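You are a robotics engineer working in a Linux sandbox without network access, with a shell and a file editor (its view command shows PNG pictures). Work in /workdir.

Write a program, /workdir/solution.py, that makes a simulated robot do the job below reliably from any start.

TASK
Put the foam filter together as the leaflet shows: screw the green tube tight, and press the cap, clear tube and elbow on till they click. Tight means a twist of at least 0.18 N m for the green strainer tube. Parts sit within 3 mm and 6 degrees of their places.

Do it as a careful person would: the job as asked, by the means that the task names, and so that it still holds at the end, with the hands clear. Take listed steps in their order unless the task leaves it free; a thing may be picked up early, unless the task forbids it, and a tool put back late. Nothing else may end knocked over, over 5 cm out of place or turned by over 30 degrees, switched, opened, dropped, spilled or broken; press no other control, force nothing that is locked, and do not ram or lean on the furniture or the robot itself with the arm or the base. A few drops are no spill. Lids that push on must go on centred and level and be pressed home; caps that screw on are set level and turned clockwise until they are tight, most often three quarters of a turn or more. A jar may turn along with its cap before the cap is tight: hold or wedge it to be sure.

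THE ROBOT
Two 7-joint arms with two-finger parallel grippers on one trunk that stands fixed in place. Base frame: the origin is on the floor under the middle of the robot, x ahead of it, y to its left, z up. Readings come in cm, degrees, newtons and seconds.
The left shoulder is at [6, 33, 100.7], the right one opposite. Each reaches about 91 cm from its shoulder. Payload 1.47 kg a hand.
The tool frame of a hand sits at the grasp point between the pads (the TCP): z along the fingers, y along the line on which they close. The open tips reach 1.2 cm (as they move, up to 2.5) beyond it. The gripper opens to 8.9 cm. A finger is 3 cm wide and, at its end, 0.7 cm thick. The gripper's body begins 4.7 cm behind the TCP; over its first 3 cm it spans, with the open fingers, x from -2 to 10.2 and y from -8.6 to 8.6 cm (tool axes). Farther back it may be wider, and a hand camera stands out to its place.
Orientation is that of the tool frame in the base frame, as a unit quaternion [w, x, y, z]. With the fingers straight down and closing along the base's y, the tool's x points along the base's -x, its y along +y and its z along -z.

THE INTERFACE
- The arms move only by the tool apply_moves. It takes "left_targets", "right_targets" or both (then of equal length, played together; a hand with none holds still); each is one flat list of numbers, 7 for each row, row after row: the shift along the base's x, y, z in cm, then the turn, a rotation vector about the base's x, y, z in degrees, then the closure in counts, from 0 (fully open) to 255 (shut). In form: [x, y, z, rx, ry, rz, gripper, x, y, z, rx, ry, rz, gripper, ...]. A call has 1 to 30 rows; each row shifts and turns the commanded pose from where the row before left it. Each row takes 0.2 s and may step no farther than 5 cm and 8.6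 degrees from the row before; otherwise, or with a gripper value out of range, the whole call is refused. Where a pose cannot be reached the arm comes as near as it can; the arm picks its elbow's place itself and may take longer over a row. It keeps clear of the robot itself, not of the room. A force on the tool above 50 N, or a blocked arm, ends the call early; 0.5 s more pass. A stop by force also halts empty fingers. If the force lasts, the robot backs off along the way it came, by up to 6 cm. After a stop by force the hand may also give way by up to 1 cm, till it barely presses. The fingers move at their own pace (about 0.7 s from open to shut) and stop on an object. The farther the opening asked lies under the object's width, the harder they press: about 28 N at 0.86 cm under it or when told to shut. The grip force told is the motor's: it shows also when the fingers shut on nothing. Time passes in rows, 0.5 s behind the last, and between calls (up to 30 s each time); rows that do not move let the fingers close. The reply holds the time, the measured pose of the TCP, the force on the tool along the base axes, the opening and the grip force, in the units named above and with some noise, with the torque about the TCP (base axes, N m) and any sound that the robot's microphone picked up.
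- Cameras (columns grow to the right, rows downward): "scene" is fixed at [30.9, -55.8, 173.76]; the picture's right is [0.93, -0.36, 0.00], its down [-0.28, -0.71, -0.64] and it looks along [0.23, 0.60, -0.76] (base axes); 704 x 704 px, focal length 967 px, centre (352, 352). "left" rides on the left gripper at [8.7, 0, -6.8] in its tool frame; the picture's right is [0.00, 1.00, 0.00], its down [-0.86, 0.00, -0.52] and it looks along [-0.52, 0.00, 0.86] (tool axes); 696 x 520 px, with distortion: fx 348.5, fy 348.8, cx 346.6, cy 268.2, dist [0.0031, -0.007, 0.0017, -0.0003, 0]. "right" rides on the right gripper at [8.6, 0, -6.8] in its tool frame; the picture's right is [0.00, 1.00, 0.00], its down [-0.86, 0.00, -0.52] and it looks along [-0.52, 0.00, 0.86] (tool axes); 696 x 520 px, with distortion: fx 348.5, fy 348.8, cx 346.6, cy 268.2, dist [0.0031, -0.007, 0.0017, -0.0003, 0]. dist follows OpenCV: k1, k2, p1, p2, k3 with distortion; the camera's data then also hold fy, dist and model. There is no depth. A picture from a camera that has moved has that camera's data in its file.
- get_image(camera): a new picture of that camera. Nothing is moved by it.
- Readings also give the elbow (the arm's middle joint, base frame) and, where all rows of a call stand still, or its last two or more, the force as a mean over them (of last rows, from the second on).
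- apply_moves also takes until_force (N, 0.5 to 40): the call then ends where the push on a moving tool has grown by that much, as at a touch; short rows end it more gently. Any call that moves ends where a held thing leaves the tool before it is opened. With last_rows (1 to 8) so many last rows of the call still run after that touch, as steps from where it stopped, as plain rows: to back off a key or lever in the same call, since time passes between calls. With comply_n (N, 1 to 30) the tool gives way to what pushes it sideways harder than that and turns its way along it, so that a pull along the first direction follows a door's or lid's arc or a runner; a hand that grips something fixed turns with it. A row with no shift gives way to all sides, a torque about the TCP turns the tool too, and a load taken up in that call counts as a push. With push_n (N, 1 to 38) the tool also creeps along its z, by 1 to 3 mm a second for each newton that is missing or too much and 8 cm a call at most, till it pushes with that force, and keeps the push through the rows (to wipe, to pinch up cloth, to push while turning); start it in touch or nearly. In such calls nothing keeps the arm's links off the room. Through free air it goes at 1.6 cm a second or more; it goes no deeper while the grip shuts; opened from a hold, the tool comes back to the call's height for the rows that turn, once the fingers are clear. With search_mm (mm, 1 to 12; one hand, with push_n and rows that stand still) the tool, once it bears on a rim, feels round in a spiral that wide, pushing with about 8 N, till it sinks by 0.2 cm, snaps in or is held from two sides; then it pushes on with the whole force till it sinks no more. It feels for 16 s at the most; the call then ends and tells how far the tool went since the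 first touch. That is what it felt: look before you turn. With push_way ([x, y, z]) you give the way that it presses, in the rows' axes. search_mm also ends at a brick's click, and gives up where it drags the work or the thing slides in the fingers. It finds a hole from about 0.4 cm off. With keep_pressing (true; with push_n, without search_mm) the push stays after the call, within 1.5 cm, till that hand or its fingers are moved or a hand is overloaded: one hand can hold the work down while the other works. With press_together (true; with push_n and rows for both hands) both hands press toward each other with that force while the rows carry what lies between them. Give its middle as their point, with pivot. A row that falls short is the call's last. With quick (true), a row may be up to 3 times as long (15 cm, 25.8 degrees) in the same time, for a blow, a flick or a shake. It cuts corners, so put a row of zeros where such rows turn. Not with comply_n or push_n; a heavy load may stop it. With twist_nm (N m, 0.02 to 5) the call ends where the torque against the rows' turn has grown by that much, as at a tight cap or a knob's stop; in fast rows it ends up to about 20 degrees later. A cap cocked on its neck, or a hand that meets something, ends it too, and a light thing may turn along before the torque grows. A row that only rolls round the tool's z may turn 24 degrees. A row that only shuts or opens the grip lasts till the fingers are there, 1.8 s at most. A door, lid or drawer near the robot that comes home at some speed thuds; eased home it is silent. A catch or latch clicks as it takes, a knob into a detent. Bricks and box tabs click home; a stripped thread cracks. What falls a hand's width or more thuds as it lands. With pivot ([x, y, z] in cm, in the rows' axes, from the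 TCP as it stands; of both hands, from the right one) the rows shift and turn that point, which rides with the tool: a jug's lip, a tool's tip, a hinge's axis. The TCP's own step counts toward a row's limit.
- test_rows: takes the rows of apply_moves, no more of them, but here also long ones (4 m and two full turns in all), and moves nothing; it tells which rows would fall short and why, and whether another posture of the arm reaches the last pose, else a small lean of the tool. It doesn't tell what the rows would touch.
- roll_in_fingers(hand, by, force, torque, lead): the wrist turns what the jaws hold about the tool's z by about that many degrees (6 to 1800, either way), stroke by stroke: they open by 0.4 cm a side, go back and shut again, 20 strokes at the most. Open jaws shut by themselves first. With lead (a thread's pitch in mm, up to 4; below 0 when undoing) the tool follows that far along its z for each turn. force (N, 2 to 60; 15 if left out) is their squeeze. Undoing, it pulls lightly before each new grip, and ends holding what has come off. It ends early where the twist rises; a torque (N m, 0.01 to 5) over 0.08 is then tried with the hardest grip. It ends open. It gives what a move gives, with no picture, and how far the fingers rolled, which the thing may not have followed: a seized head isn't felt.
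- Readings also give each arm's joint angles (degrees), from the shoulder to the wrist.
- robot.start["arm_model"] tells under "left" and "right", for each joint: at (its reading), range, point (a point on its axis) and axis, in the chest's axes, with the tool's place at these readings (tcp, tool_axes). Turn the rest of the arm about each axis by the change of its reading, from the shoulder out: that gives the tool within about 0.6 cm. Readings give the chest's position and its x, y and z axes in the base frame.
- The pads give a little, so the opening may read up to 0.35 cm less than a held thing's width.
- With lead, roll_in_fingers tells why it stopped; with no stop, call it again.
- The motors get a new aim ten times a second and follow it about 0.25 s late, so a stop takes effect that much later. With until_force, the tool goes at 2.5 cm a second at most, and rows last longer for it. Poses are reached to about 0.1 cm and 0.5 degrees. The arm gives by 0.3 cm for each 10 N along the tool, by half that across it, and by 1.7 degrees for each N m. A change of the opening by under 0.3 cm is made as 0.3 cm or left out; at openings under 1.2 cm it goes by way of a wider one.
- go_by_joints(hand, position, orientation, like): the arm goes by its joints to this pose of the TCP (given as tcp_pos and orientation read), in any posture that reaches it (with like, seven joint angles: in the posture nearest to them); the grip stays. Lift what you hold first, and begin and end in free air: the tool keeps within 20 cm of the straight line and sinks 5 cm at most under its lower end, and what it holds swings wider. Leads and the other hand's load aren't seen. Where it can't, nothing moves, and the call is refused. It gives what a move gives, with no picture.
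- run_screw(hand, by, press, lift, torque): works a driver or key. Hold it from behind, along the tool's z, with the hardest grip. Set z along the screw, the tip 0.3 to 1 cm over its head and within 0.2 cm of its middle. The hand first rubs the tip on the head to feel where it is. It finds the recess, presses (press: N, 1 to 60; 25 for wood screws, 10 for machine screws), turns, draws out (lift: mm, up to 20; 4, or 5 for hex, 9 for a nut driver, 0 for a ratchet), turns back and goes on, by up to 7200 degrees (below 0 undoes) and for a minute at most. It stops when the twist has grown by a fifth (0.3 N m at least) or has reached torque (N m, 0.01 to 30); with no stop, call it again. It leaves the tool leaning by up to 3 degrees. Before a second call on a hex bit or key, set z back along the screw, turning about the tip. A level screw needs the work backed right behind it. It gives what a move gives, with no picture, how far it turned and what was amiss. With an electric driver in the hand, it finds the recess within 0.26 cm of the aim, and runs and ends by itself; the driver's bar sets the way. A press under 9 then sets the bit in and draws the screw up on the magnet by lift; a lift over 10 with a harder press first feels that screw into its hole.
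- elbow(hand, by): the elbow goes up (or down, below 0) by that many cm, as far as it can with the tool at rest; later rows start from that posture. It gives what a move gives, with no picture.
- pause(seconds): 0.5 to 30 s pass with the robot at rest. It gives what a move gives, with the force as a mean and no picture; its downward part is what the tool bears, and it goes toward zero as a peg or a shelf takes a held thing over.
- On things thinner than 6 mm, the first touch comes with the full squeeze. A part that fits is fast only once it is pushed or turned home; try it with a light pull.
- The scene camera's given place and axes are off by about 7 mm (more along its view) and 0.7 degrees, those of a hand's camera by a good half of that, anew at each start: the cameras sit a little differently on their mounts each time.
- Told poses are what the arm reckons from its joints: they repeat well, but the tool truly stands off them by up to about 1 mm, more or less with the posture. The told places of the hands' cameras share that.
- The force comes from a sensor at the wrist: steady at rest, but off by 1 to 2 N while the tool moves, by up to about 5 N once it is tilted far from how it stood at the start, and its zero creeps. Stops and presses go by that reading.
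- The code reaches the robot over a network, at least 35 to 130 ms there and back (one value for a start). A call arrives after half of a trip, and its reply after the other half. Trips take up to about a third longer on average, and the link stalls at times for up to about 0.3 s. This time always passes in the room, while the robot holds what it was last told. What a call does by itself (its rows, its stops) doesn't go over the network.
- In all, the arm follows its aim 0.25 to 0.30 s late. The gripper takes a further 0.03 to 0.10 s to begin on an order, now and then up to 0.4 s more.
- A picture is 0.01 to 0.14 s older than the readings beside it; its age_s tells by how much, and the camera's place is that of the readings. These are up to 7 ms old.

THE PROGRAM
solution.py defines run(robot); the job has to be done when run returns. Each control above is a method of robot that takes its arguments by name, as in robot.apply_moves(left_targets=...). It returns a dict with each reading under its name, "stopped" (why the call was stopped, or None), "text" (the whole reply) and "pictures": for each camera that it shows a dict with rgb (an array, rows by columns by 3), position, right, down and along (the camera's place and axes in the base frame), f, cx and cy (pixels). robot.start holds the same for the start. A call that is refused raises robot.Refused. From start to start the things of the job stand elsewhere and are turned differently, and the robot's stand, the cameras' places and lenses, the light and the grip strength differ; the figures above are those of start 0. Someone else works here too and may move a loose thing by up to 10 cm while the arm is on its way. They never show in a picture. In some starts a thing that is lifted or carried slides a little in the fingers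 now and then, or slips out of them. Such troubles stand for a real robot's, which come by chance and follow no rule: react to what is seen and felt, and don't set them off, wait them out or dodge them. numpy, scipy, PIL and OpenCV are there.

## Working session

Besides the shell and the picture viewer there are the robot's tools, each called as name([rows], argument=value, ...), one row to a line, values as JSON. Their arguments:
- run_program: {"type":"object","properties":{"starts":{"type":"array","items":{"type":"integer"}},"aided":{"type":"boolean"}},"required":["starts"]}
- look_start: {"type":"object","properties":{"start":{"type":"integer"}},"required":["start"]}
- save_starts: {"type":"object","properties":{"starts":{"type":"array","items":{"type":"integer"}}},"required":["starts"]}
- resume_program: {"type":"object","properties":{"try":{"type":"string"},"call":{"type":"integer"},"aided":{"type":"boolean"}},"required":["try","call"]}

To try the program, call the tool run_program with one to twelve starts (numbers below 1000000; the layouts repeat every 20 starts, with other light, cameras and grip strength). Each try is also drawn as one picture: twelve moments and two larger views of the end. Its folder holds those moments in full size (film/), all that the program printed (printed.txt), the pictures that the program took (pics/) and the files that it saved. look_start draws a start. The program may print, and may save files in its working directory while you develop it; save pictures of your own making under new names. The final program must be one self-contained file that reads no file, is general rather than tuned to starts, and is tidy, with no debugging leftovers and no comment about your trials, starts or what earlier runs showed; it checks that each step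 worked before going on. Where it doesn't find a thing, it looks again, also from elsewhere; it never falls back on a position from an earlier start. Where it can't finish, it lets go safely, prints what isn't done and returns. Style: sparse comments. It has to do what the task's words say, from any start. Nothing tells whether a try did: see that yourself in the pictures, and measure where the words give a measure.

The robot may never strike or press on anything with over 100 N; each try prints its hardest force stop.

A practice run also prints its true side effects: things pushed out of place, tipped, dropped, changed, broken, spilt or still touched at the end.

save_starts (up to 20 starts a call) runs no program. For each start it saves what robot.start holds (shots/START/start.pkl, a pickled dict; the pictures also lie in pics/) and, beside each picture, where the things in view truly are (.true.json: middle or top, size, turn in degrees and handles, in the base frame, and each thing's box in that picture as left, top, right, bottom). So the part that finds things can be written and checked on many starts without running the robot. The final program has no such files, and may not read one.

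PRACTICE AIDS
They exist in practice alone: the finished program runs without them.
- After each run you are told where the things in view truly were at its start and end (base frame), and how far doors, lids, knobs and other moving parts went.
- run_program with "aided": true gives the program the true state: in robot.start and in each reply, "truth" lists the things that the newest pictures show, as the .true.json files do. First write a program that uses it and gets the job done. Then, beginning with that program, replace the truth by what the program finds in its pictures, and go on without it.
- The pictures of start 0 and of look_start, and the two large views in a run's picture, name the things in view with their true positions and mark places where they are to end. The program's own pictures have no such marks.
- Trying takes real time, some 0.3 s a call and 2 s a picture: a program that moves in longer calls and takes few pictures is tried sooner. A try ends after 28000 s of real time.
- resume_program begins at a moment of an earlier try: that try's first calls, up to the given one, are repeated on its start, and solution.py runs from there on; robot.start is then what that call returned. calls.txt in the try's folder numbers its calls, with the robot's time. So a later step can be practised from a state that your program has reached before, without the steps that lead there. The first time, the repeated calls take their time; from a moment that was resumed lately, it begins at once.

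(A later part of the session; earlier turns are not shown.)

```bash
cd /workdir && ls -la . src dev runs && cat src/a_geo.py && cat src/b_vis.py
```

```text
.:
total 44
drwxr-xr-x  8 agent agent 4096 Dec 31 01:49 .
drwxr-xr-x 22 root  root  4096 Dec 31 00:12 ..
drwxr-xr-x  2 agent agent 4096 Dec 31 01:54 dev
drwxr-xr-x  2 agent agent 4096 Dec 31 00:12 pics
drwxr-xr-x 16 agent agent 4096 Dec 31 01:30 runs
drwxr-xr-x 22 agent agent 4096 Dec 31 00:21 shots
-rw-r--r--  1 agent agent 9541 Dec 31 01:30 solution.py
drwxr-xr-x  2 agent agent 4096 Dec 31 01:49 src
drwxr-xr-x  3 agent agent 4096 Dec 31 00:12 start0

dev:
total 48
drwxr-xr-x 2 agent agent 4096 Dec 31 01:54 .
drwxr-xr-x 8 agent agent 4096 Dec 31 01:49 ..
-rw-r--r-- 1 agent agent 8283 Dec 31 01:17 base.py
-rw-r--r-- 1 agent agent  946 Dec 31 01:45 crop.py
-rw-r--r-- 1 agent agent 5518 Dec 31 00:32 dims.py
-rw-r--r-- 1 agent agent 3173 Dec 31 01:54 fitdims.py
-rw-r--r-- 1 agent agent  973 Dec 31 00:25 mont.py
-rw-r--r-- 1 agent agent 2958 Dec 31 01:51 off.py
-rw-r--r-- 1 agent agent 2627 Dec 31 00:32 vis0.py

runs:
total 64
drwxr-xr-x 16 agent agent 4096 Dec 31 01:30 .
drwxr-xr-x  8 agent agent 4096 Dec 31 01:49 ..
drwxr-xr-x  4 agent agent 4096 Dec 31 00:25 002_start0
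drwxr-xr-x  4 agent agent 4096 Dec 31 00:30 003_start13
drwxr-xr-x  4 agent agent 4096 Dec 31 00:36 004_start13
drwxr-xr-x  4 agent agent 4096 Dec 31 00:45 005_start13
drwxr-xr-x  4 agent agent 4096 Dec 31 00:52 006_start13
drwxr-xr-x  4 agent agent 4096 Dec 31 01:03 007_start13
drwxr-xr-x  4 agent agent 4096 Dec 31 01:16 008_start13
drwxr-xr-x  4 agent agent 4096 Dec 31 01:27 009_start13
drwxr-xr-x  4 agent agent 4096 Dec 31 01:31 010_start1
drwxr-xr-x  4 agent agent 4096 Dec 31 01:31 010_start11
drwxr-xr-x  4 agent agent 4096 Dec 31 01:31 010_start14
drwxr-xr-x  4 agent agent 4096 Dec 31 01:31 010_start16
drwxr-xr-x  4 agent agent 4096 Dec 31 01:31 010_start2
drwxr-xr-x  4 agent agent 4096 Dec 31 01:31 010_start9

src:
total 32
drwxr-xr-x 2 agent agent  4096 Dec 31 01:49 .
drwxr-xr-x 8 agent agent  4096 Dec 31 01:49 ..
-rw-r--r-- 1 agent agent  7165 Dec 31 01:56 a_geo.py
-rw-r--r-- 1 agent agent 15136 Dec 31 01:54 b_vis.py
"""Builds the foam filter. All lengths are in cm, angles in degrees, forces in N."""
from collections import namedtuple

import cv2
import numpy as np
from scipy.spatial.distance import cdist
from scipy.spatial.transform import Rotation

UP = np.array([0., 0., 1.])
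BENCH, TRAY = 75.0, 75.4
SHOULDER = {'left': np.array([6., 33., 100.7]), 'right': np.array([6., -33., 100.7])}
WIDEST = 8.9


def turn(vector):
    return Rotation.from_rotvec(np.radians(np.asarray(vector, float))).as_matrix()


def turn_vector(matrix):
    return np.degrees(Rotation.from_matrix(matrix).as_rotvec())


def spin(angle):
    return turn([0, 0, angle])


def unit(v):
    return v / np.maximum(np.linalg.norm(v, axis=-1, keepdims=True), 1e-9)


def bearing(v):
    return np.degrees(np.arctan2(v[1], v[0]))


def wrap(angle):
    return (angle + 180) % 360 - 180


def leaning(heading, lean):
    """Tool axes with the fingers leaning towards the heading and the camera on top."""
    return spin(heading) @ turn([0, -lean, 0]) @ np.diag([1., -1., -1.])


def finger_tip(gap):
    """How far the tips reach beyond the TCP; they swing on an arc."""
    return np.sqrt(5.5 ** 2 - (gap / 2 - 0.9) ** 2) - 3.0


def finger_corner(gap):
    """The lowest edge of the leaning fingers, in tool axes."""
    return np.array([-1.5, 0., finger_tip(gap)])


# ---------------------------------------------------------------- shapes

def on_axis(place):
    return np.array(place, float) if np.ndim(place) else place * UP


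def pipe(radius, start, end, bore=0., wall=True):
    return radius, on_axis(start), on_axis(end), bore, wall


def circle(radius, centre, axis=UP, count=None):
    """Rows of a point on the circle and the tangent there."""
    count = count or int(14 + 8 * radius)
    a = (np.arange(count)[:, None] + 0.5) * 2 * np.pi / count
    across = np.cross([0, 1, 0], axis)
    out = np.cos(a) * across + np.sin(a) * np.cross(axis, across)
    return np.hstack([on_axis(centre) + radius * out, np.cross(axis, out)])


class Shape:
    """A part as pipes and rims, with sample points on its walls, skin and inside."""

    def __init__(self, tint, pipes, rims, opaque=True):
        self.tint, self.opaque = tint, opaque
        self.rims = np.vstack([circle(*rim) for rim in rims])
        self.radii, self.starts, ends, self.bores, _ = (np.array(column) for column in zip(*pipes))
        self.axes, self.lengths = unit(ends - self.starts), np.linalg.norm(ends - self.starts, axis=1)
        walls, core, skin = [], [], []
        for (radius, start, _, bore, wall), axis, length in zip(pipes, self.axes, self.lengths):
            if wall:
                count = int(length / 0.4) + 1
                centres = start + (np.arange(count)[:, None] + 0.5) * length / count * axis
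                walls += [[*c, *axis, radius] for c in centres]
                inner = (radius + bore) / 2 if bore else 0.65 * radius
                core += [circle(inner, c, axis, int(4 + 3 * radius)) for c in centres[::3]]
                skin += [circle(radius, start + s * axis, axis, int(6 + 4 * radius))
                         for s in np.linspace(0, length, int(length) + 2)]
        self.walls, self.core, self.skin = np.array(walls), np.vstack(core)[:, :3], np.vstack(skin)[:, :3]
        self.height, self.radius = self.skin[:, 2].max(), self.radii[0]
        self.round = not ends[:, :2].any()

    def hides(self, points, eye, slack=0.04):
        """Which points have some of this shape between them and the eye."""
        ray = unit(eye - points)[:, None]
        rel = points[:, None] - self.starts
        z, dz = (rel * self.axes).sum(2), (ray * self.axes).sum(2)
        a = np.maximum(1 - dz ** 2, 1e-9)
        b, c = (rel * ray).sum(2) - z * dz, (rel ** 2).sum(2) - z ** 2
        dz = np.where(abs(dz) < 1e-6, 1e-6, dz)

        def within(radius):
            root = np.sqrt(np.maximum(b ** 2 - a * (c - radius ** 2), 0))
            return (-b - root) / a, (-b + root) / a

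        ends = (slack / 2 - z) / dz, (self.lengths - slack / 2 - z) / dz
        near, far = within(self.radii - slack)
        near = np.maximum(np.maximum(near, np.minimum(*ends)), 0)
        far = np.minimum(far, np.maximum(*ends))
        bore_near, bore_far = within(self.bores + slack)
        return ((near < far) & ((near < bore_near) | (far > bore_far))).any(1)


def tube(tint, radius, height, bore, **more):
    rims = [(r, z) for r in (radius, bore) for z in (0, height)]
    return Shape(tint, [pipe(radius, 0, height, bore)], rims, **more)


def foam(tint, height):
    rims = [(r, z) for r, edge in ((2.79, 0.03), (1.4, 0), (1.245, 0.14)) for z in (edge, height - edge)]
    return Shape(tint, [pipe(2.79, 0.03, height - 0.03, 1.4), pipe(1.6, 0.14, height - 0.14, 1.245, wall=False)], rims)


def elbow():
    bend = [(1.2 - 1.2 * np.cos(a), 0, 1.57 + 1.2 * np.sin(a)) for a in np.radians([0, 22, 45, 68, 90])]
    line = [1.25, *bend, (2.6, 0, 2.77)]
    return Shape('dark', [pipe(1.18, 0, 1.25)] + [pipe(0.9, a, b) for a, b in zip(line, line[1:])],
                 [(1.18, 0), (1.18, 1.25), (0.9, line[1]), (0.9, line[-1], np.array([1., 0, 0]))])


SHAPES = {
    'foot': Shape('grey', [pipe(5.31, 0, 0.85), pipe(2.4, 0.85, 1.6, wall=False), pipe(1.055, 1.95, 4.35),
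                           pipe(0.88, 4.35, 4.55, wall=False), pipe(0.49, 4.55, 5.7)],
                  [(5.31, 0), (5.31, 0.85), (1.055, 1.95), (1.055, 4.35), (0.49, 4.55), (0.49, 5.7)]),
    'cartridge': tube('beads', 2.8, 2.58, 1.12),
    'green tube': Shape('green', [pipe(1.9, 0, 0.68), pipe(1.185, 0.68, 7.35, 0.815)],
                        [(1.9, 0), (1.9, 0.68), (1.185, 7.35), (0.815, 7.35)]),
    'black ring': foam('dark', 2.2),
    'blue ring': foam('blue', 1.8),
    'yellow ring': foam('yellow', 1.6),
    'air stone': Shape('blue', [pipe(0.72, 0.08, 2.88)], [(0.72, 0.08), (0.72, 2.88)]),
    'cap': Shape('dark', [pipe(2.29, 0, 1.18), pipe(2.1, 1.18, 1.4, wall=False), pipe(0.68, 1.4, 2.32)],
                 [(2.29, 0), (2.29, 1.18), (0.68, 1.4), (0.68, 2.32)]),
    'clear tube': tube('grey', 0.89, 6, 0.71, opaque=False),
    'elbow': elbow(),
}


class Body:
    """A part somewhere: the middle of its underside and its axes."""

    def __init__(self, name, place, axes=np.eye(3), squash=np.eye(3)):
        self.name, self.shape = name, SHAPES[name]
        self.place, self.axes, self.squash = np.array(place, float), np.array(axes), squash

    def moved(self, shift=(0, 0, 0), rotation=np.eye(3), about=None):
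        about = self.place if about is None else about
        return Body(self.name, about + rotation @ (self.place - about) + shift, rotation @ self.axes, self.squash)

    def world(self, points):
        return self.place + points @ (self.axes @ self.squash).T

    def local(self, points):
        return (points - self.place) @ np.linalg.inv(self.axes @ self.squash).T

    def middle(self):
        return self.world(self.shape.height / 2 * UP)

    def skin(self):
        return self.world(self.shape.skin)

    def tilt(self):
        return np.degrees(np.arccos(np.clip(self.axes[2, 2], -1, 1)))

    def heading(self):
        return bearing(self.axes[:, 0])


# ---------------------------------------------------------------- seeing

def ramp(x, low, high):
    return np.clip((x - low) / (high - low), 0, 1)


def sample(image, uv):
    return cv2.remap(image, np.ascontiguousarray(uv, np.float32), None, cv2.INTER_LINEAR)


def agreement(field, normals):
    """Mean match of the edge field with the normals, every direction counting about the same."""
    nx, ny = normals.T
    weights = 1 / (((normals @ normals.T) ** 16).sum(1) + len(normals) / 15)
    return (weights * (nx * nx - ny * ny) @ field[..., 0] + weights * 2 * nx * ny @ field[..., 1]) / weights.sum()


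class View:
    """One picture of a hand's camera. mount is that camera's shift and turn off its told place."""

    def __init__(self, picture, mount, tcp, tool, gap):
        self.mount, self.told = mount, np.array(picture['position'], float)
        u, _, vt = np.linalg.svd(np.column_stack([picture[k] for k in ('right', 'down', 'along')]))
        self.told_axes = u @ vt
        self.focal = np.array([picture['f'], picture.get('fy', picture['f'])])
        self.centre = np.array([picture['cx'], picture['cy']]) - 0.5
        self.distortion = picture.get('dist', np.zeros(5))
        self.locate_eye()
        rgb = picture['rgb'].astype(np.float32)
        self.image = cv2.GaussianBlur(rgb, (0, 0), 0.7)
        self.free = self.beside_fingers(tcp, tool, gap)
        self.field = self.edge_field(rgb) * self.free[..., None]
        self.tints = {}

    def locate_eye(self):
        self.eye = self.told + self.told_axes @ self.mount[:3]
        self.axes = self.told_axes @ turn(self.mount[3:])

    def project(self, points):
        local = (points - self.eye) @ self.axes
        x, y = np.moveaxis(np.clip(local[..., :2] / np.maximum(local[..., 2:], 0.5), -2, 2), -1, 0)
        k1, k2, p1, p2, k3 = self.distortion
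        r2 = x * x + y * y
        g = 1 + r2 * (k1 + r2 * (k2 + r2 * k3))
        bent = [x * g + 2 * p1 * x * y + p2 * (r2 + 2 * x * x), y * g + p1 * (r2 + 2 * y * y) + 2 * p2 * x * y]
        return np.stack(bent, -1) * self.focal + self.centre

    def beside_fingers(self, tcp, tool, gap):
        free = np.ones(self.image.shape[:2], np.float32)
        inner, tip = gap / 2 - 0.08, finger_tip(gap) + 0.1
        pad = [(1.6, inner, tip), (1.6, inner + 0.9, tip), (1.6, inner, tip - 3.9), (1.6, inner + 0.9, tip - 3.9)]
        back = [(1.2, inner + 1.6, tip - 0.8), (1.2, inner + 1.9, tip - 4), (1.6, inner + 0.2, tip - 4)]
        link = [(1.7, inner + 0.2, tip - 3.2), (1.7, inner + 2.4, tip - 3.2), (1.7, 0.9, -6), (1.7, inner + 3.5, -6)]
        for piece in (pad, back, link):
            for side in (1, -1):
                corners = np.vstack([np.array(piece) * [face, side, 1] for face in (1, -1)])
                hull = cv2.convexHull(self.project(tcp + corners @ tool.T).astype(np.int32))
                cv2.fillConvexPoly(free, hull, 0)
        free[:4], free[-4:], free[:, :4], free[:, -4:] = 0, 0, 0, 0
        return free

    @staticmethod
    def edge_field(rgb):
        """Edge direction as a doubled angle, of length near 1 on any edge that stands out of the grain."""
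        soft = cv2.GaussianBlur(rgb, (0, 0), 1.0)
        gx, gy = cv2.Sobel(soft, cv2.CV_32F, 1, 0), cv2.Sobel(soft, cv2.CV_32F, 0, 1)
        xx, yy, xy = (gx * gx).sum(2), (gy * gy).sum(2), (gx * gy).sum(2)
        level = cv2.dilate(xx + yy, np.ones((5, 5))) + 6 * np.percentile(xx + yy, 30) + 20
        return 1.4 * cv2.GaussianBlur(np.dstack([xx - yy, 2 * xy]) / level[..., None], (0, 0), 0.7).astype(np.float32)

    def tint(self, name):
        """How well each pixel suits a part's colour, 0 to 1."""
        if not self.tints:
            soft = cv2.GaussianBlur(self.image, (0, 0), 1.0)
            r, g, b = np.moveaxis(soft / (soft.sum(2, keepdims=True) + 15), 2, 0)
            light = soft.mean(2) / max(np.percentile(soft.mean(2), 95), 120)
            plain = ramp(np.maximum(abs(r - b), abs(2 * g - r - b)), 0.16, 0.09)
            orange = ramp(r - g, 0.025, 0.055) * ramp(g - b, 0, 0.02) * ramp(g - b, 0.16, 0.12)
            self.tints = {
                'yellow': ramp(g - b, 0.11, 0.17) * ramp(r - g, -0.04, 0),
                'blue': ramp(b - r, 0.11, 0.2) * ramp(b - g, 0, 0.04),
                'green': ramp(g - np.maximum(r, b), 0.02, 0.07),
                'dark': plain * ramp(light, 0.6, 0.45),
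                'grey': plain * ramp(light, 0.15, 0.3),
                'beads': ramp(cv2.GaussianBlur(orange, (0, 0), 4), 0.02, 0.2) * ramp(light, 0.15, 0.3) * ramp(g - b, 0.18, 0.13),
            }
            self.tints = {k: np.where(self.free > 0, v, 0.6).astype(np.float32) for k, v in self.tints.items()}
        return self.tints[name]

    def outline(self, body, others):
        """The body's edge points in sight, their pixels and the edge normals there."""
        shape, eye = body.shape, body.local(self.eye)
        centre, axis, radius = shape.walls[:, :3], shape.walls[:, 3:6], shape.walls[:, 6:]
        towards = eye - centre - ((eye - centre) * axis).sum(1, keepdims=True) * axis
        cos = radius / np.maximum(np.linalg.norm(towards, axis=1, keepdims=True), 1e-6)
        front, side = cos * unit(towards), np.sqrt(np.maximum(1 - cos ** 2, 0)) * np.cross(axis, unit(towards))
        walls = [np.hstack([centre + radius * (front + s * side), axis])[cos[:, 0] < 0.6] for s in (1, -1)]
        edges = np.vstack([shape.rims, *walls])
        edges = edges[~shape.hides(edges[:, :3], eye)]
        edges = edges[~self.covered(body.world(edges[:, :3]), body, others)]
        uv = self.project(body.world(edges[:, :3]))
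        along = self.project(body.world(edges[:, :3] + 0.01 * edges[:, 3:])) - uv
        # Edges seen end on keep fewer of their points.
        stretch = np.linalg.norm(along, axis=1) * np.linalg.norm(eye - edges[:, :3], axis=1) / self.focal[0]
        kept = np.arange(len(uv)) * 0.618 % 1 < stretch / 0.007
        return edges[kept, :3], uv[kept], unit(along[kept])[:, ::-1] * [1, -1]

    def covered(self, points, body, others):
        hidden = np.zeros(len(points), bool)
        for other in others:
            if other.name != body.name and other.shape.opaque:
                rays = unit(np.array([other.middle(), body.middle()]) - self.eye)
                if rays[0] @ rays[1] > 0.85:
                    hidden |= other.shape.hides(other.local(points), other.local(self.eye))
        return hidden

    def slopes(self, points, ways):
        return np.stack([(self.project(points + 0.05 * w) - self.project(points)) / 0.05 for w in ways], 1)

    def scores(self, bodies, others, ways, grid):
        """Agreement of edges and colour for the bodies shifted together by each grid step along the ways."""
        def swept(image, p):
            slopes = self.slopes(p, ways).astype(np.float32)
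            return sample(image, self.project(p).astype(np.float32)[:, None] + grid @ slopes)

        everything = [*bodies, *others]
        outlines = [self.outline(b, everything) for b in bodies]
        points = np.vstack([b.world(o[0]) for b, o in zip(bodies, outlines)])
        if len(points) < 10:
            return np.zeros(len(grid))
        every = max(1, len(points) // 70)
        edges = agreement(swept(self.field, points[::every]), np.vstack([o[2] for o in outlines])[::every])
        tints = [swept(self.tint(b.shape.tint), core) for b in bodies for core in [self.core(b, everything)] if len(core)]
        return edges * (np.vstack(tints).mean(0) if tints else 1)

    def core(self, body, others):
        points = body.world(body.shape.core)
        return points[~self.covered(points, body, others)]

    def rate(self, body, others=()):
        """How much of the body is in the picture, and how well its edges and colour agree there."""
        _, uv, normals = self.outline(body, others)
        seen = sample(self.free, uv[None])[0] > 0.99 if len(uv) else []
        if np.sum(seen) < 8:
            return Rating(0., 0., 0.)
        edges = agreement(sample(self.field, uv[None, seen])[0], normals[seen])
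        core = self.project(np.vstack([self.core(body, others), body.skin()[:1]]))[None]
        free = sample(self.free, core)[0, :-1]
        colour = (sample(self.tint(body.shape.tint), core)[0, :-1] @ free + 0.7) / (free.sum() + 1)
        return Rating(float(np.mean(seen)), float(edges), float(colour))

    def marks(self, body, others, reach):
        """The picture's edges within reach (pixels) of the body's outline."""
        points, uv, normals = self.outline(body, others)
        if not len(points):
            return Marks(self, body, points, uv, normals, np.zeros(0))
        steps = np.arange(-reach - 1, reach + 1.01, 0.5)
        line = uv[:, None] + steps[:, None] * normals[:, None]
        along = (normals[:, ::-1] * [1, -1])[:, None]
        profile = sum(cv2.remap(self.image, (line + a * along).astype(np.float32), None, cv2.INTER_CUBIC)
                      for a in (-1, 0, 1)) / 3
        slope = np.linalg.norm(profile[:, 2:] - profile[:, :-2], axis=2)
        before, here, after = slope[:, :-2], slope[:, 1:-1], slope[:, 2:]
        merit = np.sqrt(here) * np.exp(-0.5 * (steps[2:-2] / reach) ** 2) * ((here >= before) & (here >= after))
        best = np.arange(len(points)), merit.argmax(1)
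        before, here, after = before[best], here[best], after[best]
        offset = steps[2:-2][best[1]] + 0.25 * (before - after) / np.minimum(before - 2 * here + after, -1e-6)
        good = (merit[best] > 0) & (sample(self.free, uv[None])[0] > 0.99)
        found = uv + np.clip(offset, -reach, reach)[:, None] * normals
        return Marks(self, body, points[good], found[good], normals[good], ramp(here[good], 1.5, 10))


Rating = namedtuple('Rating', 'share edges colour')
Marks = namedtuple('Marks', 'view body points uv normals weights')


class Play:
    """Bodies that may move as one, by about so many cm and degrees along and about the frame's axes."""

    def __init__(self, bodies, spread, frame=np.eye(3)):
        self.bodies, self.spread, self.frame = bodies, np.array(spread, float), frame
        self.about, self.gone = bodies[0].middle(), np.zeros(6)

    def move(self, step):
        shift, rotation = self.frame @ step[:3], turn(self.frame @ step[3:])
        for body in self.bodies:
            moved = body.moved(shift, rotation, self.about)
            body.place, body.axes = moved.place, moved.axes
        self.about, self.gone = self.about + shift, self.gone + step


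MOUNT_SPREAD = np.array([0.5, 0.5, 0.5, 0.5, 0.5, 0.5])


def adjust(marks, plays, scale, mount=None):
    """One robust least-squares step that lays the outlines on the marks; may also correct a camera's mount."""
    size = 6 * len(plays) + 6
    spread = np.concatenate([p.spread for p in plays] + [MOUNT_SPREAD])
    gone = np.concatenate([p.gone for p in plays] + [np.zeros(6) if mount is None else mount])
    normal, gradient = np.diag(spread ** -2), gone / spread ** 2
    for view, body, points, uv, normals, weights in marks:
        points = body.world(points)
        local = (points - view.eye) @ view.axes
        miss = ((view.project(points) - uv) * normals).sum(1)
        pull = normals * view.focal / local[:, 2:]
        pull = np.column_stack([pull, -(pull * local[:, :2]).sum(1) / local[:, 2]])
        rows = np.zeros((len(points), size))
        for i, play in enumerate(plays):
            if body in play.bodies:
                push = pull @ view.axes.T
                lever = np.radians(np.cross(points - play.about, push))
                rows[:, 6 * i:6 * i + 6] = np.hstack([push @ play.frame, lever @ play.frame])
        if mount is not None:
            rows[:, -6:] = np.hstack([-pull, np.radians(np.cross(pull, local))])
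        weights = weights / (1 + (miss / scale) ** 2) / 2
        normal += rows.T @ (rows * weights[:, None])
        gradient += rows.T @ (weights * miss)
    step = -np.linalg.solve(normal, gradient)
    for i, play in enumerate(plays):
        play.move(step[6 * i:6 * i + 6])
    if mount is not None:
        mount += step[-6:]
        for view in {m.view for m in marks}:
            view.locate_eye()


def refine(views, plays, others=(), reaches=(3.5, 2.5, 2, 1.5), mount=None):
    bodies = [b for p in plays for b in p.bodies]
    for reach in reaches:
        marks = [v.marks(b, [*bodies, *others], reach) for v in views for b in bodies]
        for _ in range(2):
            adjust(marks, plays, reach / 3, mount)


LEVEL = np.eye(3)[:2]
STANDING = (1, 1, 0.01, 0.05, 0.05, 10)


def rate(views, body, others=()):
    """Mean rating over the views that show enough of the body."""
    ratings = np.array([v.rate(body, others) for v in views])
    weights = ramp(ratings[:, 0], 0.2, 0.7) + 1e-6
    return Rating(ratings[:, 0].mean(), *(weights @ ratings[:, 1:] / weights.sum()))


def merit(rating):
    return rating.edges * rating.colour * ramp(rating.share, 0.2, 0.7)


def scan(views, bodies, others, spans, ways=LEVEL):
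    """The best score within spans along two ways, and the shift that gives it."""
    paces = np.max([np.linalg.norm(v.slopes(bodies[-1].skin(), ways), axis=2).max(0) for v in views], 0)
    steps = [np.linspace(-s, s, 2 * int(min(s * pace / 1.5, 40)) + 3) for s, pace in zip(spans, paces)]
    grid = np.stack(np.meshgrid(*steps), -1).reshape(-1, 2).astype(np.float32)
    scores = sum(v.scores(bodies, others, ways, grid) for v in views)
    return scores.max(), grid[scores.argmax()] @ np.array(ways)


def best_match(views, seeds, others, spans, spread=STANDING, frame=np.eye(3), ways=LEVEL, keep=3, allowed=None):
    """Searches round each seed; gives the best fitted body and its rating."""
    scans = sorted(((*scan(views, [s], others, spans, ways), s) for s in seeds), key=lambda s: -s[0])
    bodies = [seed.moved(shift) for _, shift, seed in scans]
    found = []
    for body in [b for b in bodies if allowed is None or allowed(b)][:keep]:
        refine(views, [Play([body], spread, frame)], others)
        found.append((body, rate(views, body, others)))
    return max(found, key=lambda f: merit(f[1]), default=(None, Rating(0., 0., 0.)))


def sweep(views, poses, others, around, radius, **more):
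    """Looks for a part in each of these poses all over the bench within radius of a place."""
    view = views[0]
    span = 0.06 * (view.eye[2] - BENCH)
    steps = np.arange(-np.ceil(radius / span / 2), np.ceil(radius / span / 2) + 1) * 2 * span
    places = np.array([(around[0] + x, around[1] + y, poses[0].middle()[2]) for x in steps for y in steps])
    size = int(2 * span * view.focal[0] / (view.eye[2] - BENCH)) + 9
    coloured = cv2.dilate(view.tint(poses[0].shape.tint) * view.free, np.ones((size, size)))
    places = places[sample(coloured, view.project(places)[None])[0] > 0.5]
    seeds = [pose.moved([*(place - pose.middle())[:2], 0]) for place in places for pose in poses]

    def vacant(body):
        return all(np.linalg.norm((body.middle() - o.middle())[:2]) > o.shape.radius for o in others if o.name != body.name)

    return best_match(views, seeds, others, (span, span), keep=6, allowed=vacant, **more)
```

```bash
cd /workdir && cat dev/base.py && cat dev/off.py
```

```text
import numpy as np, cv2, pickle, time
from scipy.spatial.transform import Rotation as Rot

def rotv(v):
    return Rot.from_rotvec(np.radians(np.asarray(v, float))).as_matrix()

def vec(R):
    return np.degrees(Rot.from_matrix(R).as_rotvec())

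def ori(az, tilt):
    a, t = np.radians([az, tilt])
    z = np.array([np.sin(t) * np.cos(a), np.sin(t) * np.sin(a), -np.cos(t)])
    x = np.array([np.cos(t) * np.cos(a), np.cos(t) * np.sin(a), np.sin(t)])
    return np.column_stack([x, np.cross(z, x), z])

def quat2R(q):
    return Rot.from_quat([q[1], q[2], q[3], q[0]]).as_matrix()
def R2quat(R):
    q = Rot.from_matrix(R).as_quat(); return [float(q[3]), float(q[0]), float(q[1]), float(q[2])]
SH = {'left': np.array([6, 33, 100.7]), 'right': np.array([6, -33, 100.7])}
def counts(gap): return float(np.clip(255 * (1 - gap / 8.9), 0, 255))
SHORT={'weighted filter foot':'foot','ceramic bead cartridge':'cart','coarse black foam ring':'blk','medium blue foam ring':'blu','fine yellow foam ring':'yel','blue air stone':'stone','green strainer tube':'green','black filter cap':'cap','clear lift tube':'clear','black outlet elbow':'elb'}

class Bot:
    def __init__(s, robot):
        s.r = robot
        s.last = robot.start
        s.g = {h: (0 if robot.start[h + '_finger_gap'] > 8.5 else counts(robot.start[h + '_finger_gap'] - (0.6 if robot.start[h + '_finger_force'] > 3 else 0))) for h in ('left', 'right')}
        s.n = 0
        s.T = {}
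        s.note(robot.start)
    def note(s, o):
        for t in o.get('truth', []):
            if t['name'] in SHORT: s.T[SHORT[t['name']]] = t
    def tp(s, k): return np.array(s.T[k]['centre'], float)
    def pos(s, h): return np.array(s.last[h + '_tcp_pos'], float)
    def rot(s, h): return quat2R(s.last[h + '_orientation'])
    def rows(s, h, rows, **kw):
        for i in range(0, len(rows), 30):
            s.last = s.r.apply_moves(**{h + '_targets': [float(x) for r in rows[i:i + 30] for x in r]}, **kw)
            if s.last['stopped']:
                print('  STOP', s.last['stopped']); break
        s.remarks()
        return s.last
    def remarks(s):
        for l in s.last['text'].split('\n'):
            if not l.startswith(('left_', 'right_', 'clock', 'chest')) and 'joints allow' not in l: print('  TEXT', l)
    def go(s, h, p=None, R=None, g=None, step=4.0, ang=8.0, still=1, **kw):
        p0, R0 = s.pos(h), s.rot(h)
        d = np.zeros(3) if p is None else np.asarray(p, float) - p0
        w = np.zeros(3) if R is None else vec(R @ R0.T)
        if g is not None: s.g[h] = g
        n = max(1, int(np.ceil(max(np.linalg.norm(d) / step, np.linalg.norm(w) / ang))))
        return s.rows(h, [[*(d / n), *(w / n), s.g[h]]] * n + [[0] * 6 + [s.g[h]]] * still, **kw)
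    def by(s, h, d, n=1, w=(0, 0, 0), still=0, **kw):
        return s.rows(h, [[*(np.array(d) / n), *(np.array(w) / n), s.g[h]]] * n + [[0] * 6 + [s.g[h]]] * still, **kw)
    def grip(s, h, g, still=2):
        s.g[h] = g
        return s.by(h, [0, 0, 0], still=still)
    def show(s, h, tag=''):
        o = s.last
        print(tag, 't', o['clock'], 'p', o[h + '_tcp_pos'], 'F', o.get(h + '_mean force', o[h + '_contact_force']), 'M', o[h + '_moment'], 'gap', o[h + '_finger_gap'], o[h + '_finger_force'])
    def joints(s, h, tag=''):
        o = s.last
        print(tag, o[h + '_tcp_pos'], o[h + '_joint angles'], o[h + '_elbow'])
    def snap(s, c, tag=''):
        o = s.r.get_image(camera=c)
        s.n += 1
        s.note(o)
        o['state'] = {k: v for k, v in s.last.items() if k not in ('pictures', 'truth', 'text', 'arm_model')}
        pickle.dump(o, open(f'snap_{s.n:03d}_{c}_{tag}.pkl', 'wb'))
        return o
    def azim(s, h, p):
        return np.degrees(np.arctan2(p[1] - SH[h][1], p[0] - SH[h][0]))
    def ready(s, h):
        p = [52, 33 if h == 'left' else -33, 100]
        s.last = s.r.go_by_joints(hand=h, position=p, orientation=R2quat(ori(0, 30)), like=[0, -10, 0, 110, 0, 60, 0])
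        s.remarks(); s.joints(h, 'ready')
    def look(s, h, target, dist, az, tilt, tag):
        R = ori(az, tilt)
        along = R @ np.array([-0.52, 0, 0.86])
        p = target - dist * along - R @ np.array([8.7, 0, -6.8])
        s.go(h, p, R, still=2)
        s.joints(h, f'{tag} {np.round(s.pos(h) - p, 2)} {np.round(vec(s.rot(h) @ R.T), 2)}')
        return s.snap(h, tag)

def tip(gap): return np.sqrt(30.25-(gap/2-0.9)**2)-3.0
def hold_offset(R, width, zc, u=0.):
    """TCP minus the part's bottom centre."""
    fwd = np.cross(R[:, 1], [0, 0, -1.]); fwd = -fwd if fwd @ R[:, 0] < 0 else fwd
    return np.array([0, 0, zc]) - u * fwd - R @ np.array([-1.5, 0, tip(width)])
def base_of(b, k):
    t = b.T[k]; y = np.radians(t['yaw']); e = 0.7 * (k == 'elb'); return np.array([t['centre'][0] - e * np.cos(y), t['centre'][1] - e * np.sin(y), t['foot_top_z'][0]])
def tell(b, *ks):
    for k in ks: t = b.T[k]; print('    ', k, t['centre'], t['foot_top_z'], 'yaw', t['yaw'], 'tilt', t['tilt'])
def pick(b, h, k, width, zc, squeeze, tilt=40, az=None, u=0., lift=8):
    p = base_of(b, k); a = b.azim(h, p) if az is None else az; R = ori(a, tilt)
    g = p + hold_offset(R, width, zc, u)
    b.go(h, [*b.pos(h)[:2], max(b.pos(h)[2], 90)])
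    b.go(h, [g[0], g[1], max(90, b.pos(h)[2])], R, g=counts(min(8.8, width + 2)))
    b.go(h, g + [0, 0, 4], R); b.snap(h, k + '_pre')
    p = base_of(b, k); g = p + hold_offset(R, width, zc, u)
    b.go(h, g, R, step=1.5); b.go(h, g, R); b.show(h, 'at')
    b.grip(h, counts(max(0, width - squeeze)), 3); b.show(h, 'grip')
    b.by(h, [0, 0, lift], 4, still=3); b.show(h, 'lifted')
    b.snap(h, k + '_held'); tell(b, k)
def over(b, h, k, width, zc, z, tilt=40, az=None, u=0., high=92):
    f = base_of(b, 'foot'); a = b.azim(h, f) if az is None else az; R = ori(a, tilt)
    g = f + [0, 0, z] + hold_offset(R, width, zc, u)
    high = max(high, g[2] + 1)
    b.go(h, [*b.pos(h)[:2], high]); b.go(h, [g[0], g[1], high], R)
    b.go(h, g, R, step=2); b.go(h, g, R, still=3); b.snap(h, k + '_over'); tell(b, k, 'foot'); b.show(h, 'over'); b.joints(h)
def sink(b, h, n, d=0.2, lim=10):
    for i in range(n):
        o = b.by(h, [0, 0, -d], still=3); b.show(h, 'sink')
        if o[h + '_mean force'][2] > lim: break

def give(R, F):
    """Aim offset that makes the hand push with F."""
    return R @ (np.array([0.015, 0.015, 0.03]) * (R.T @ np.asarray(F, float)))
class Aim:
    def __init__(s, b, h): s.b, s.h = b, h; s.sync()
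    def sync(s): s.p, s.R = s.b.pos(s.h), s.b.rot(s.h)
    def path(s, poses, still=2, **kw):
        rows = []
        for p, R, g in poses:
            rows.append([*(p - s.p), *vec(R @ s.R.T), g]); s.p, s.R = np.array(p), R; s.b.g[s.h] = g
        rows += [[0] * 6 + [g]] * still
        o = s.b.rows(s.h, rows, **kw)
        if 'now the measured' in o['text'] or 'out of reach' in o['text']: s.sync()
        return o
def twist(b, h, axis, n=1):
    v = []
    for i in range(n):
        if i: b.last = b.r.pause(seconds=0.5)
        o = b.last; F = np.array(o.get(h + '_mean force', o[h + '_contact_force'])); M = np.array(o[h + '_moment']); r = np.array([*(b.pos(h)[:2] - axis[:2]), 0]) / 100
        v.append(round(float(M[2] + np.cross(r, F)[2]), 3))
    return v

def press(b, h, k, top=38, extra=0):
    A = Aim(b, h); R = A.R; p0 = A.p.copy()
    fw = b.pos(h) - SH[h]; slope = -fw[2] / np.hypot(*fw[:2]) + 0.05; fw[2] = 0; fw /= np.linalg.norm(fw)
    b.by(h, [0, 0, 0], still=3); F0 = np.array(b.last[h + '_mean force']) * [1, 1, 0] * 0
    heard = None
    for i in range(16):
        F = np.array(b.last[h + '_mean force']) - F0
        dz = 0.3 if F[2] < 2 else 0.6
        d = np.array([0, 0, -dz]) + np.array([F[0], F[1], 0]) * (abs(F[:2]).max() > 1) / 30 - slope * dz * fw * (F[2] > 2)
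        o = A.path([(A.p + d, R, b.g[h])], still=3); b.show(h, f'press {A.p.round(2)}')
        if 'snap' in o['text'] and heard is None: heard = i
        if (heard is not None and i >= heard + extra) or o[h + '_mean force'][2] > top: break
    b.joints(h); b.snap(h, 'pressed'); tell(b, k)
    p1 = A.p.copy(); p2 = b.pos(h) + [0, 0, 0.2]
    A.path([(p1 + (p2 - p1) * t, R, b.g[h]) for t in (.25, .5, .75, 1)], still=2); b.show(h, 'eased')
def corner_to(b, h, gap, xy, z, R):
    return np.array([*xy[:2], z]) - R @ np.array([-1.5, 0, tip(gap)])
import sys,glob,pickle,time,numpy as np,cv2
exec(open('/workdir/src/a_geo.py').read()+open('/workdir/src/b_vis.py').read())
NAMES={'weighted filter foot':'foot','ceramic bead cartridge':'cartridge','coarse black foam ring':'black ring','medium blue foam ring':'blue ring','fine yellow foam ring':'yellow ring','blue air stone':'air stone','green strainer tube':'green tube','black filter cap':'cap','clear lift tube':'clear tube','black outlet elbow':'elbow'}
np.set_printoptions(precision=2,suppress=True,linewidth=200)
def tbody(t):
    k=NAMES[t['name']]; y=t['yaw'] if k in('elbow','cap') else 0
    p=np.array([*t['centre'][:2],t['foot_top_z'][0]])
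    if k=='elbow': p-=spin(y)@[0.7,0,0]
    return Body(k,p,spin(y))
def load(f,mounts=None):
    o=pickle.load(open(f,'rb')); cam,P=list(o['pictures'].items())[0]; st=o['state']; q=st[cam+'_orientation']
    v=View(P,np.zeros(6) if mounts is None else mounts[cam],np.array(st[cam+'_tcp_pos']),Rotation.from_quat([*q[1:],q[0]]).as_matrix(),st[cam+'_finger_gap'])
    v.cam=cam; v.f=f; v.rgb=P['rgb']; v.st=st; v.tcp=np.array(st[cam+'_tcp_pos']); v.tool=Rotation.from_quat([*q[1:],q[0]]).as_matrix(); v.gap=st[cam+'_finger_gap']
    v.truth={NAMES[t['name']]:tbody(t) for t in o.get('truth',[]) if t['name'] in NAMES}; v.raw=o.get('truth',[])
    return v
def tile(v,bodies,others=(),n=400,text='',gam=.7,pad=10):
    U=np.vstack([v.outline(b,[*bodies,*others])[1] for b in bodies]); c=(U.max(0)+U.min(0))/2; h=(U.max(0)-U.min(0)).max()/2+pad; sc=n/2/h
    M=np.array([[sc,0,n/2-sc*c[0]],[0,sc,n/2-sc*c[1]]])
    t=cv2.warpAffine(v.rgb,M,(n,n),flags=cv2.INTER_CUBIC); t=(255*(t/255.)**gam).astype('uint8')
    fr=cv2.warpAffine(v.free,M,(n,n))>.5; e=cv2.Canny(fr.astype('uint8')*255,50,100)>0; t[e]=(0,255,255)
    for u in U: cv2.circle(t,tuple(np.round((u-c)*sc+n/2).astype(int)),1,(255,0,0),-1)
    cv2.putText(t,text,(2,14),0,.45,(255,0,255)); return t
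def sheet(tiles,cols=4,out='/tmp/m.png'):
    tiles=list(tiles)
    while len(tiles)%cols: tiles.append(np.zeros_like(tiles[0]))
    cv2.imwrite(out,np.vstack([np.hstack(tiles[i:i+cols]) for i in range(0,len(tiles),cols)])[...,::-1])
def calib_truth(views,mount,names=None):
    """bundle adjustment, seeded from the truth"""
    B={}
    for v in views:
        for k,b in v.truth.items():
            if k not in('clear tube',) and (names is None or k in names): B.setdefault(k,b.moved())
    marks=[]
    for v in views:
        for k,b in B.items():
            others=list(B.values())
            if v.rate(b,others).share<.6 or np.linalg.norm(b.place-v.eye)>52: continue
            f,r=best_match([v],[b],others,(1.6,1.6),(1,1,.5,.05,.05,10))
            if merit(r)>.4: marks.append(v.marks(f,others,2)._replace(body=b))
    plays=[Play([b],(1,1,.01,.05,.05,10 if not b.shape.round else .01)) for b in B.values()]
    for s in (20,8,3,1.5,1): adjust(marks,plays,s,mount)
    refine(views,plays,reaches=(2,1.5,1.5),mount=mount)
    return B
```

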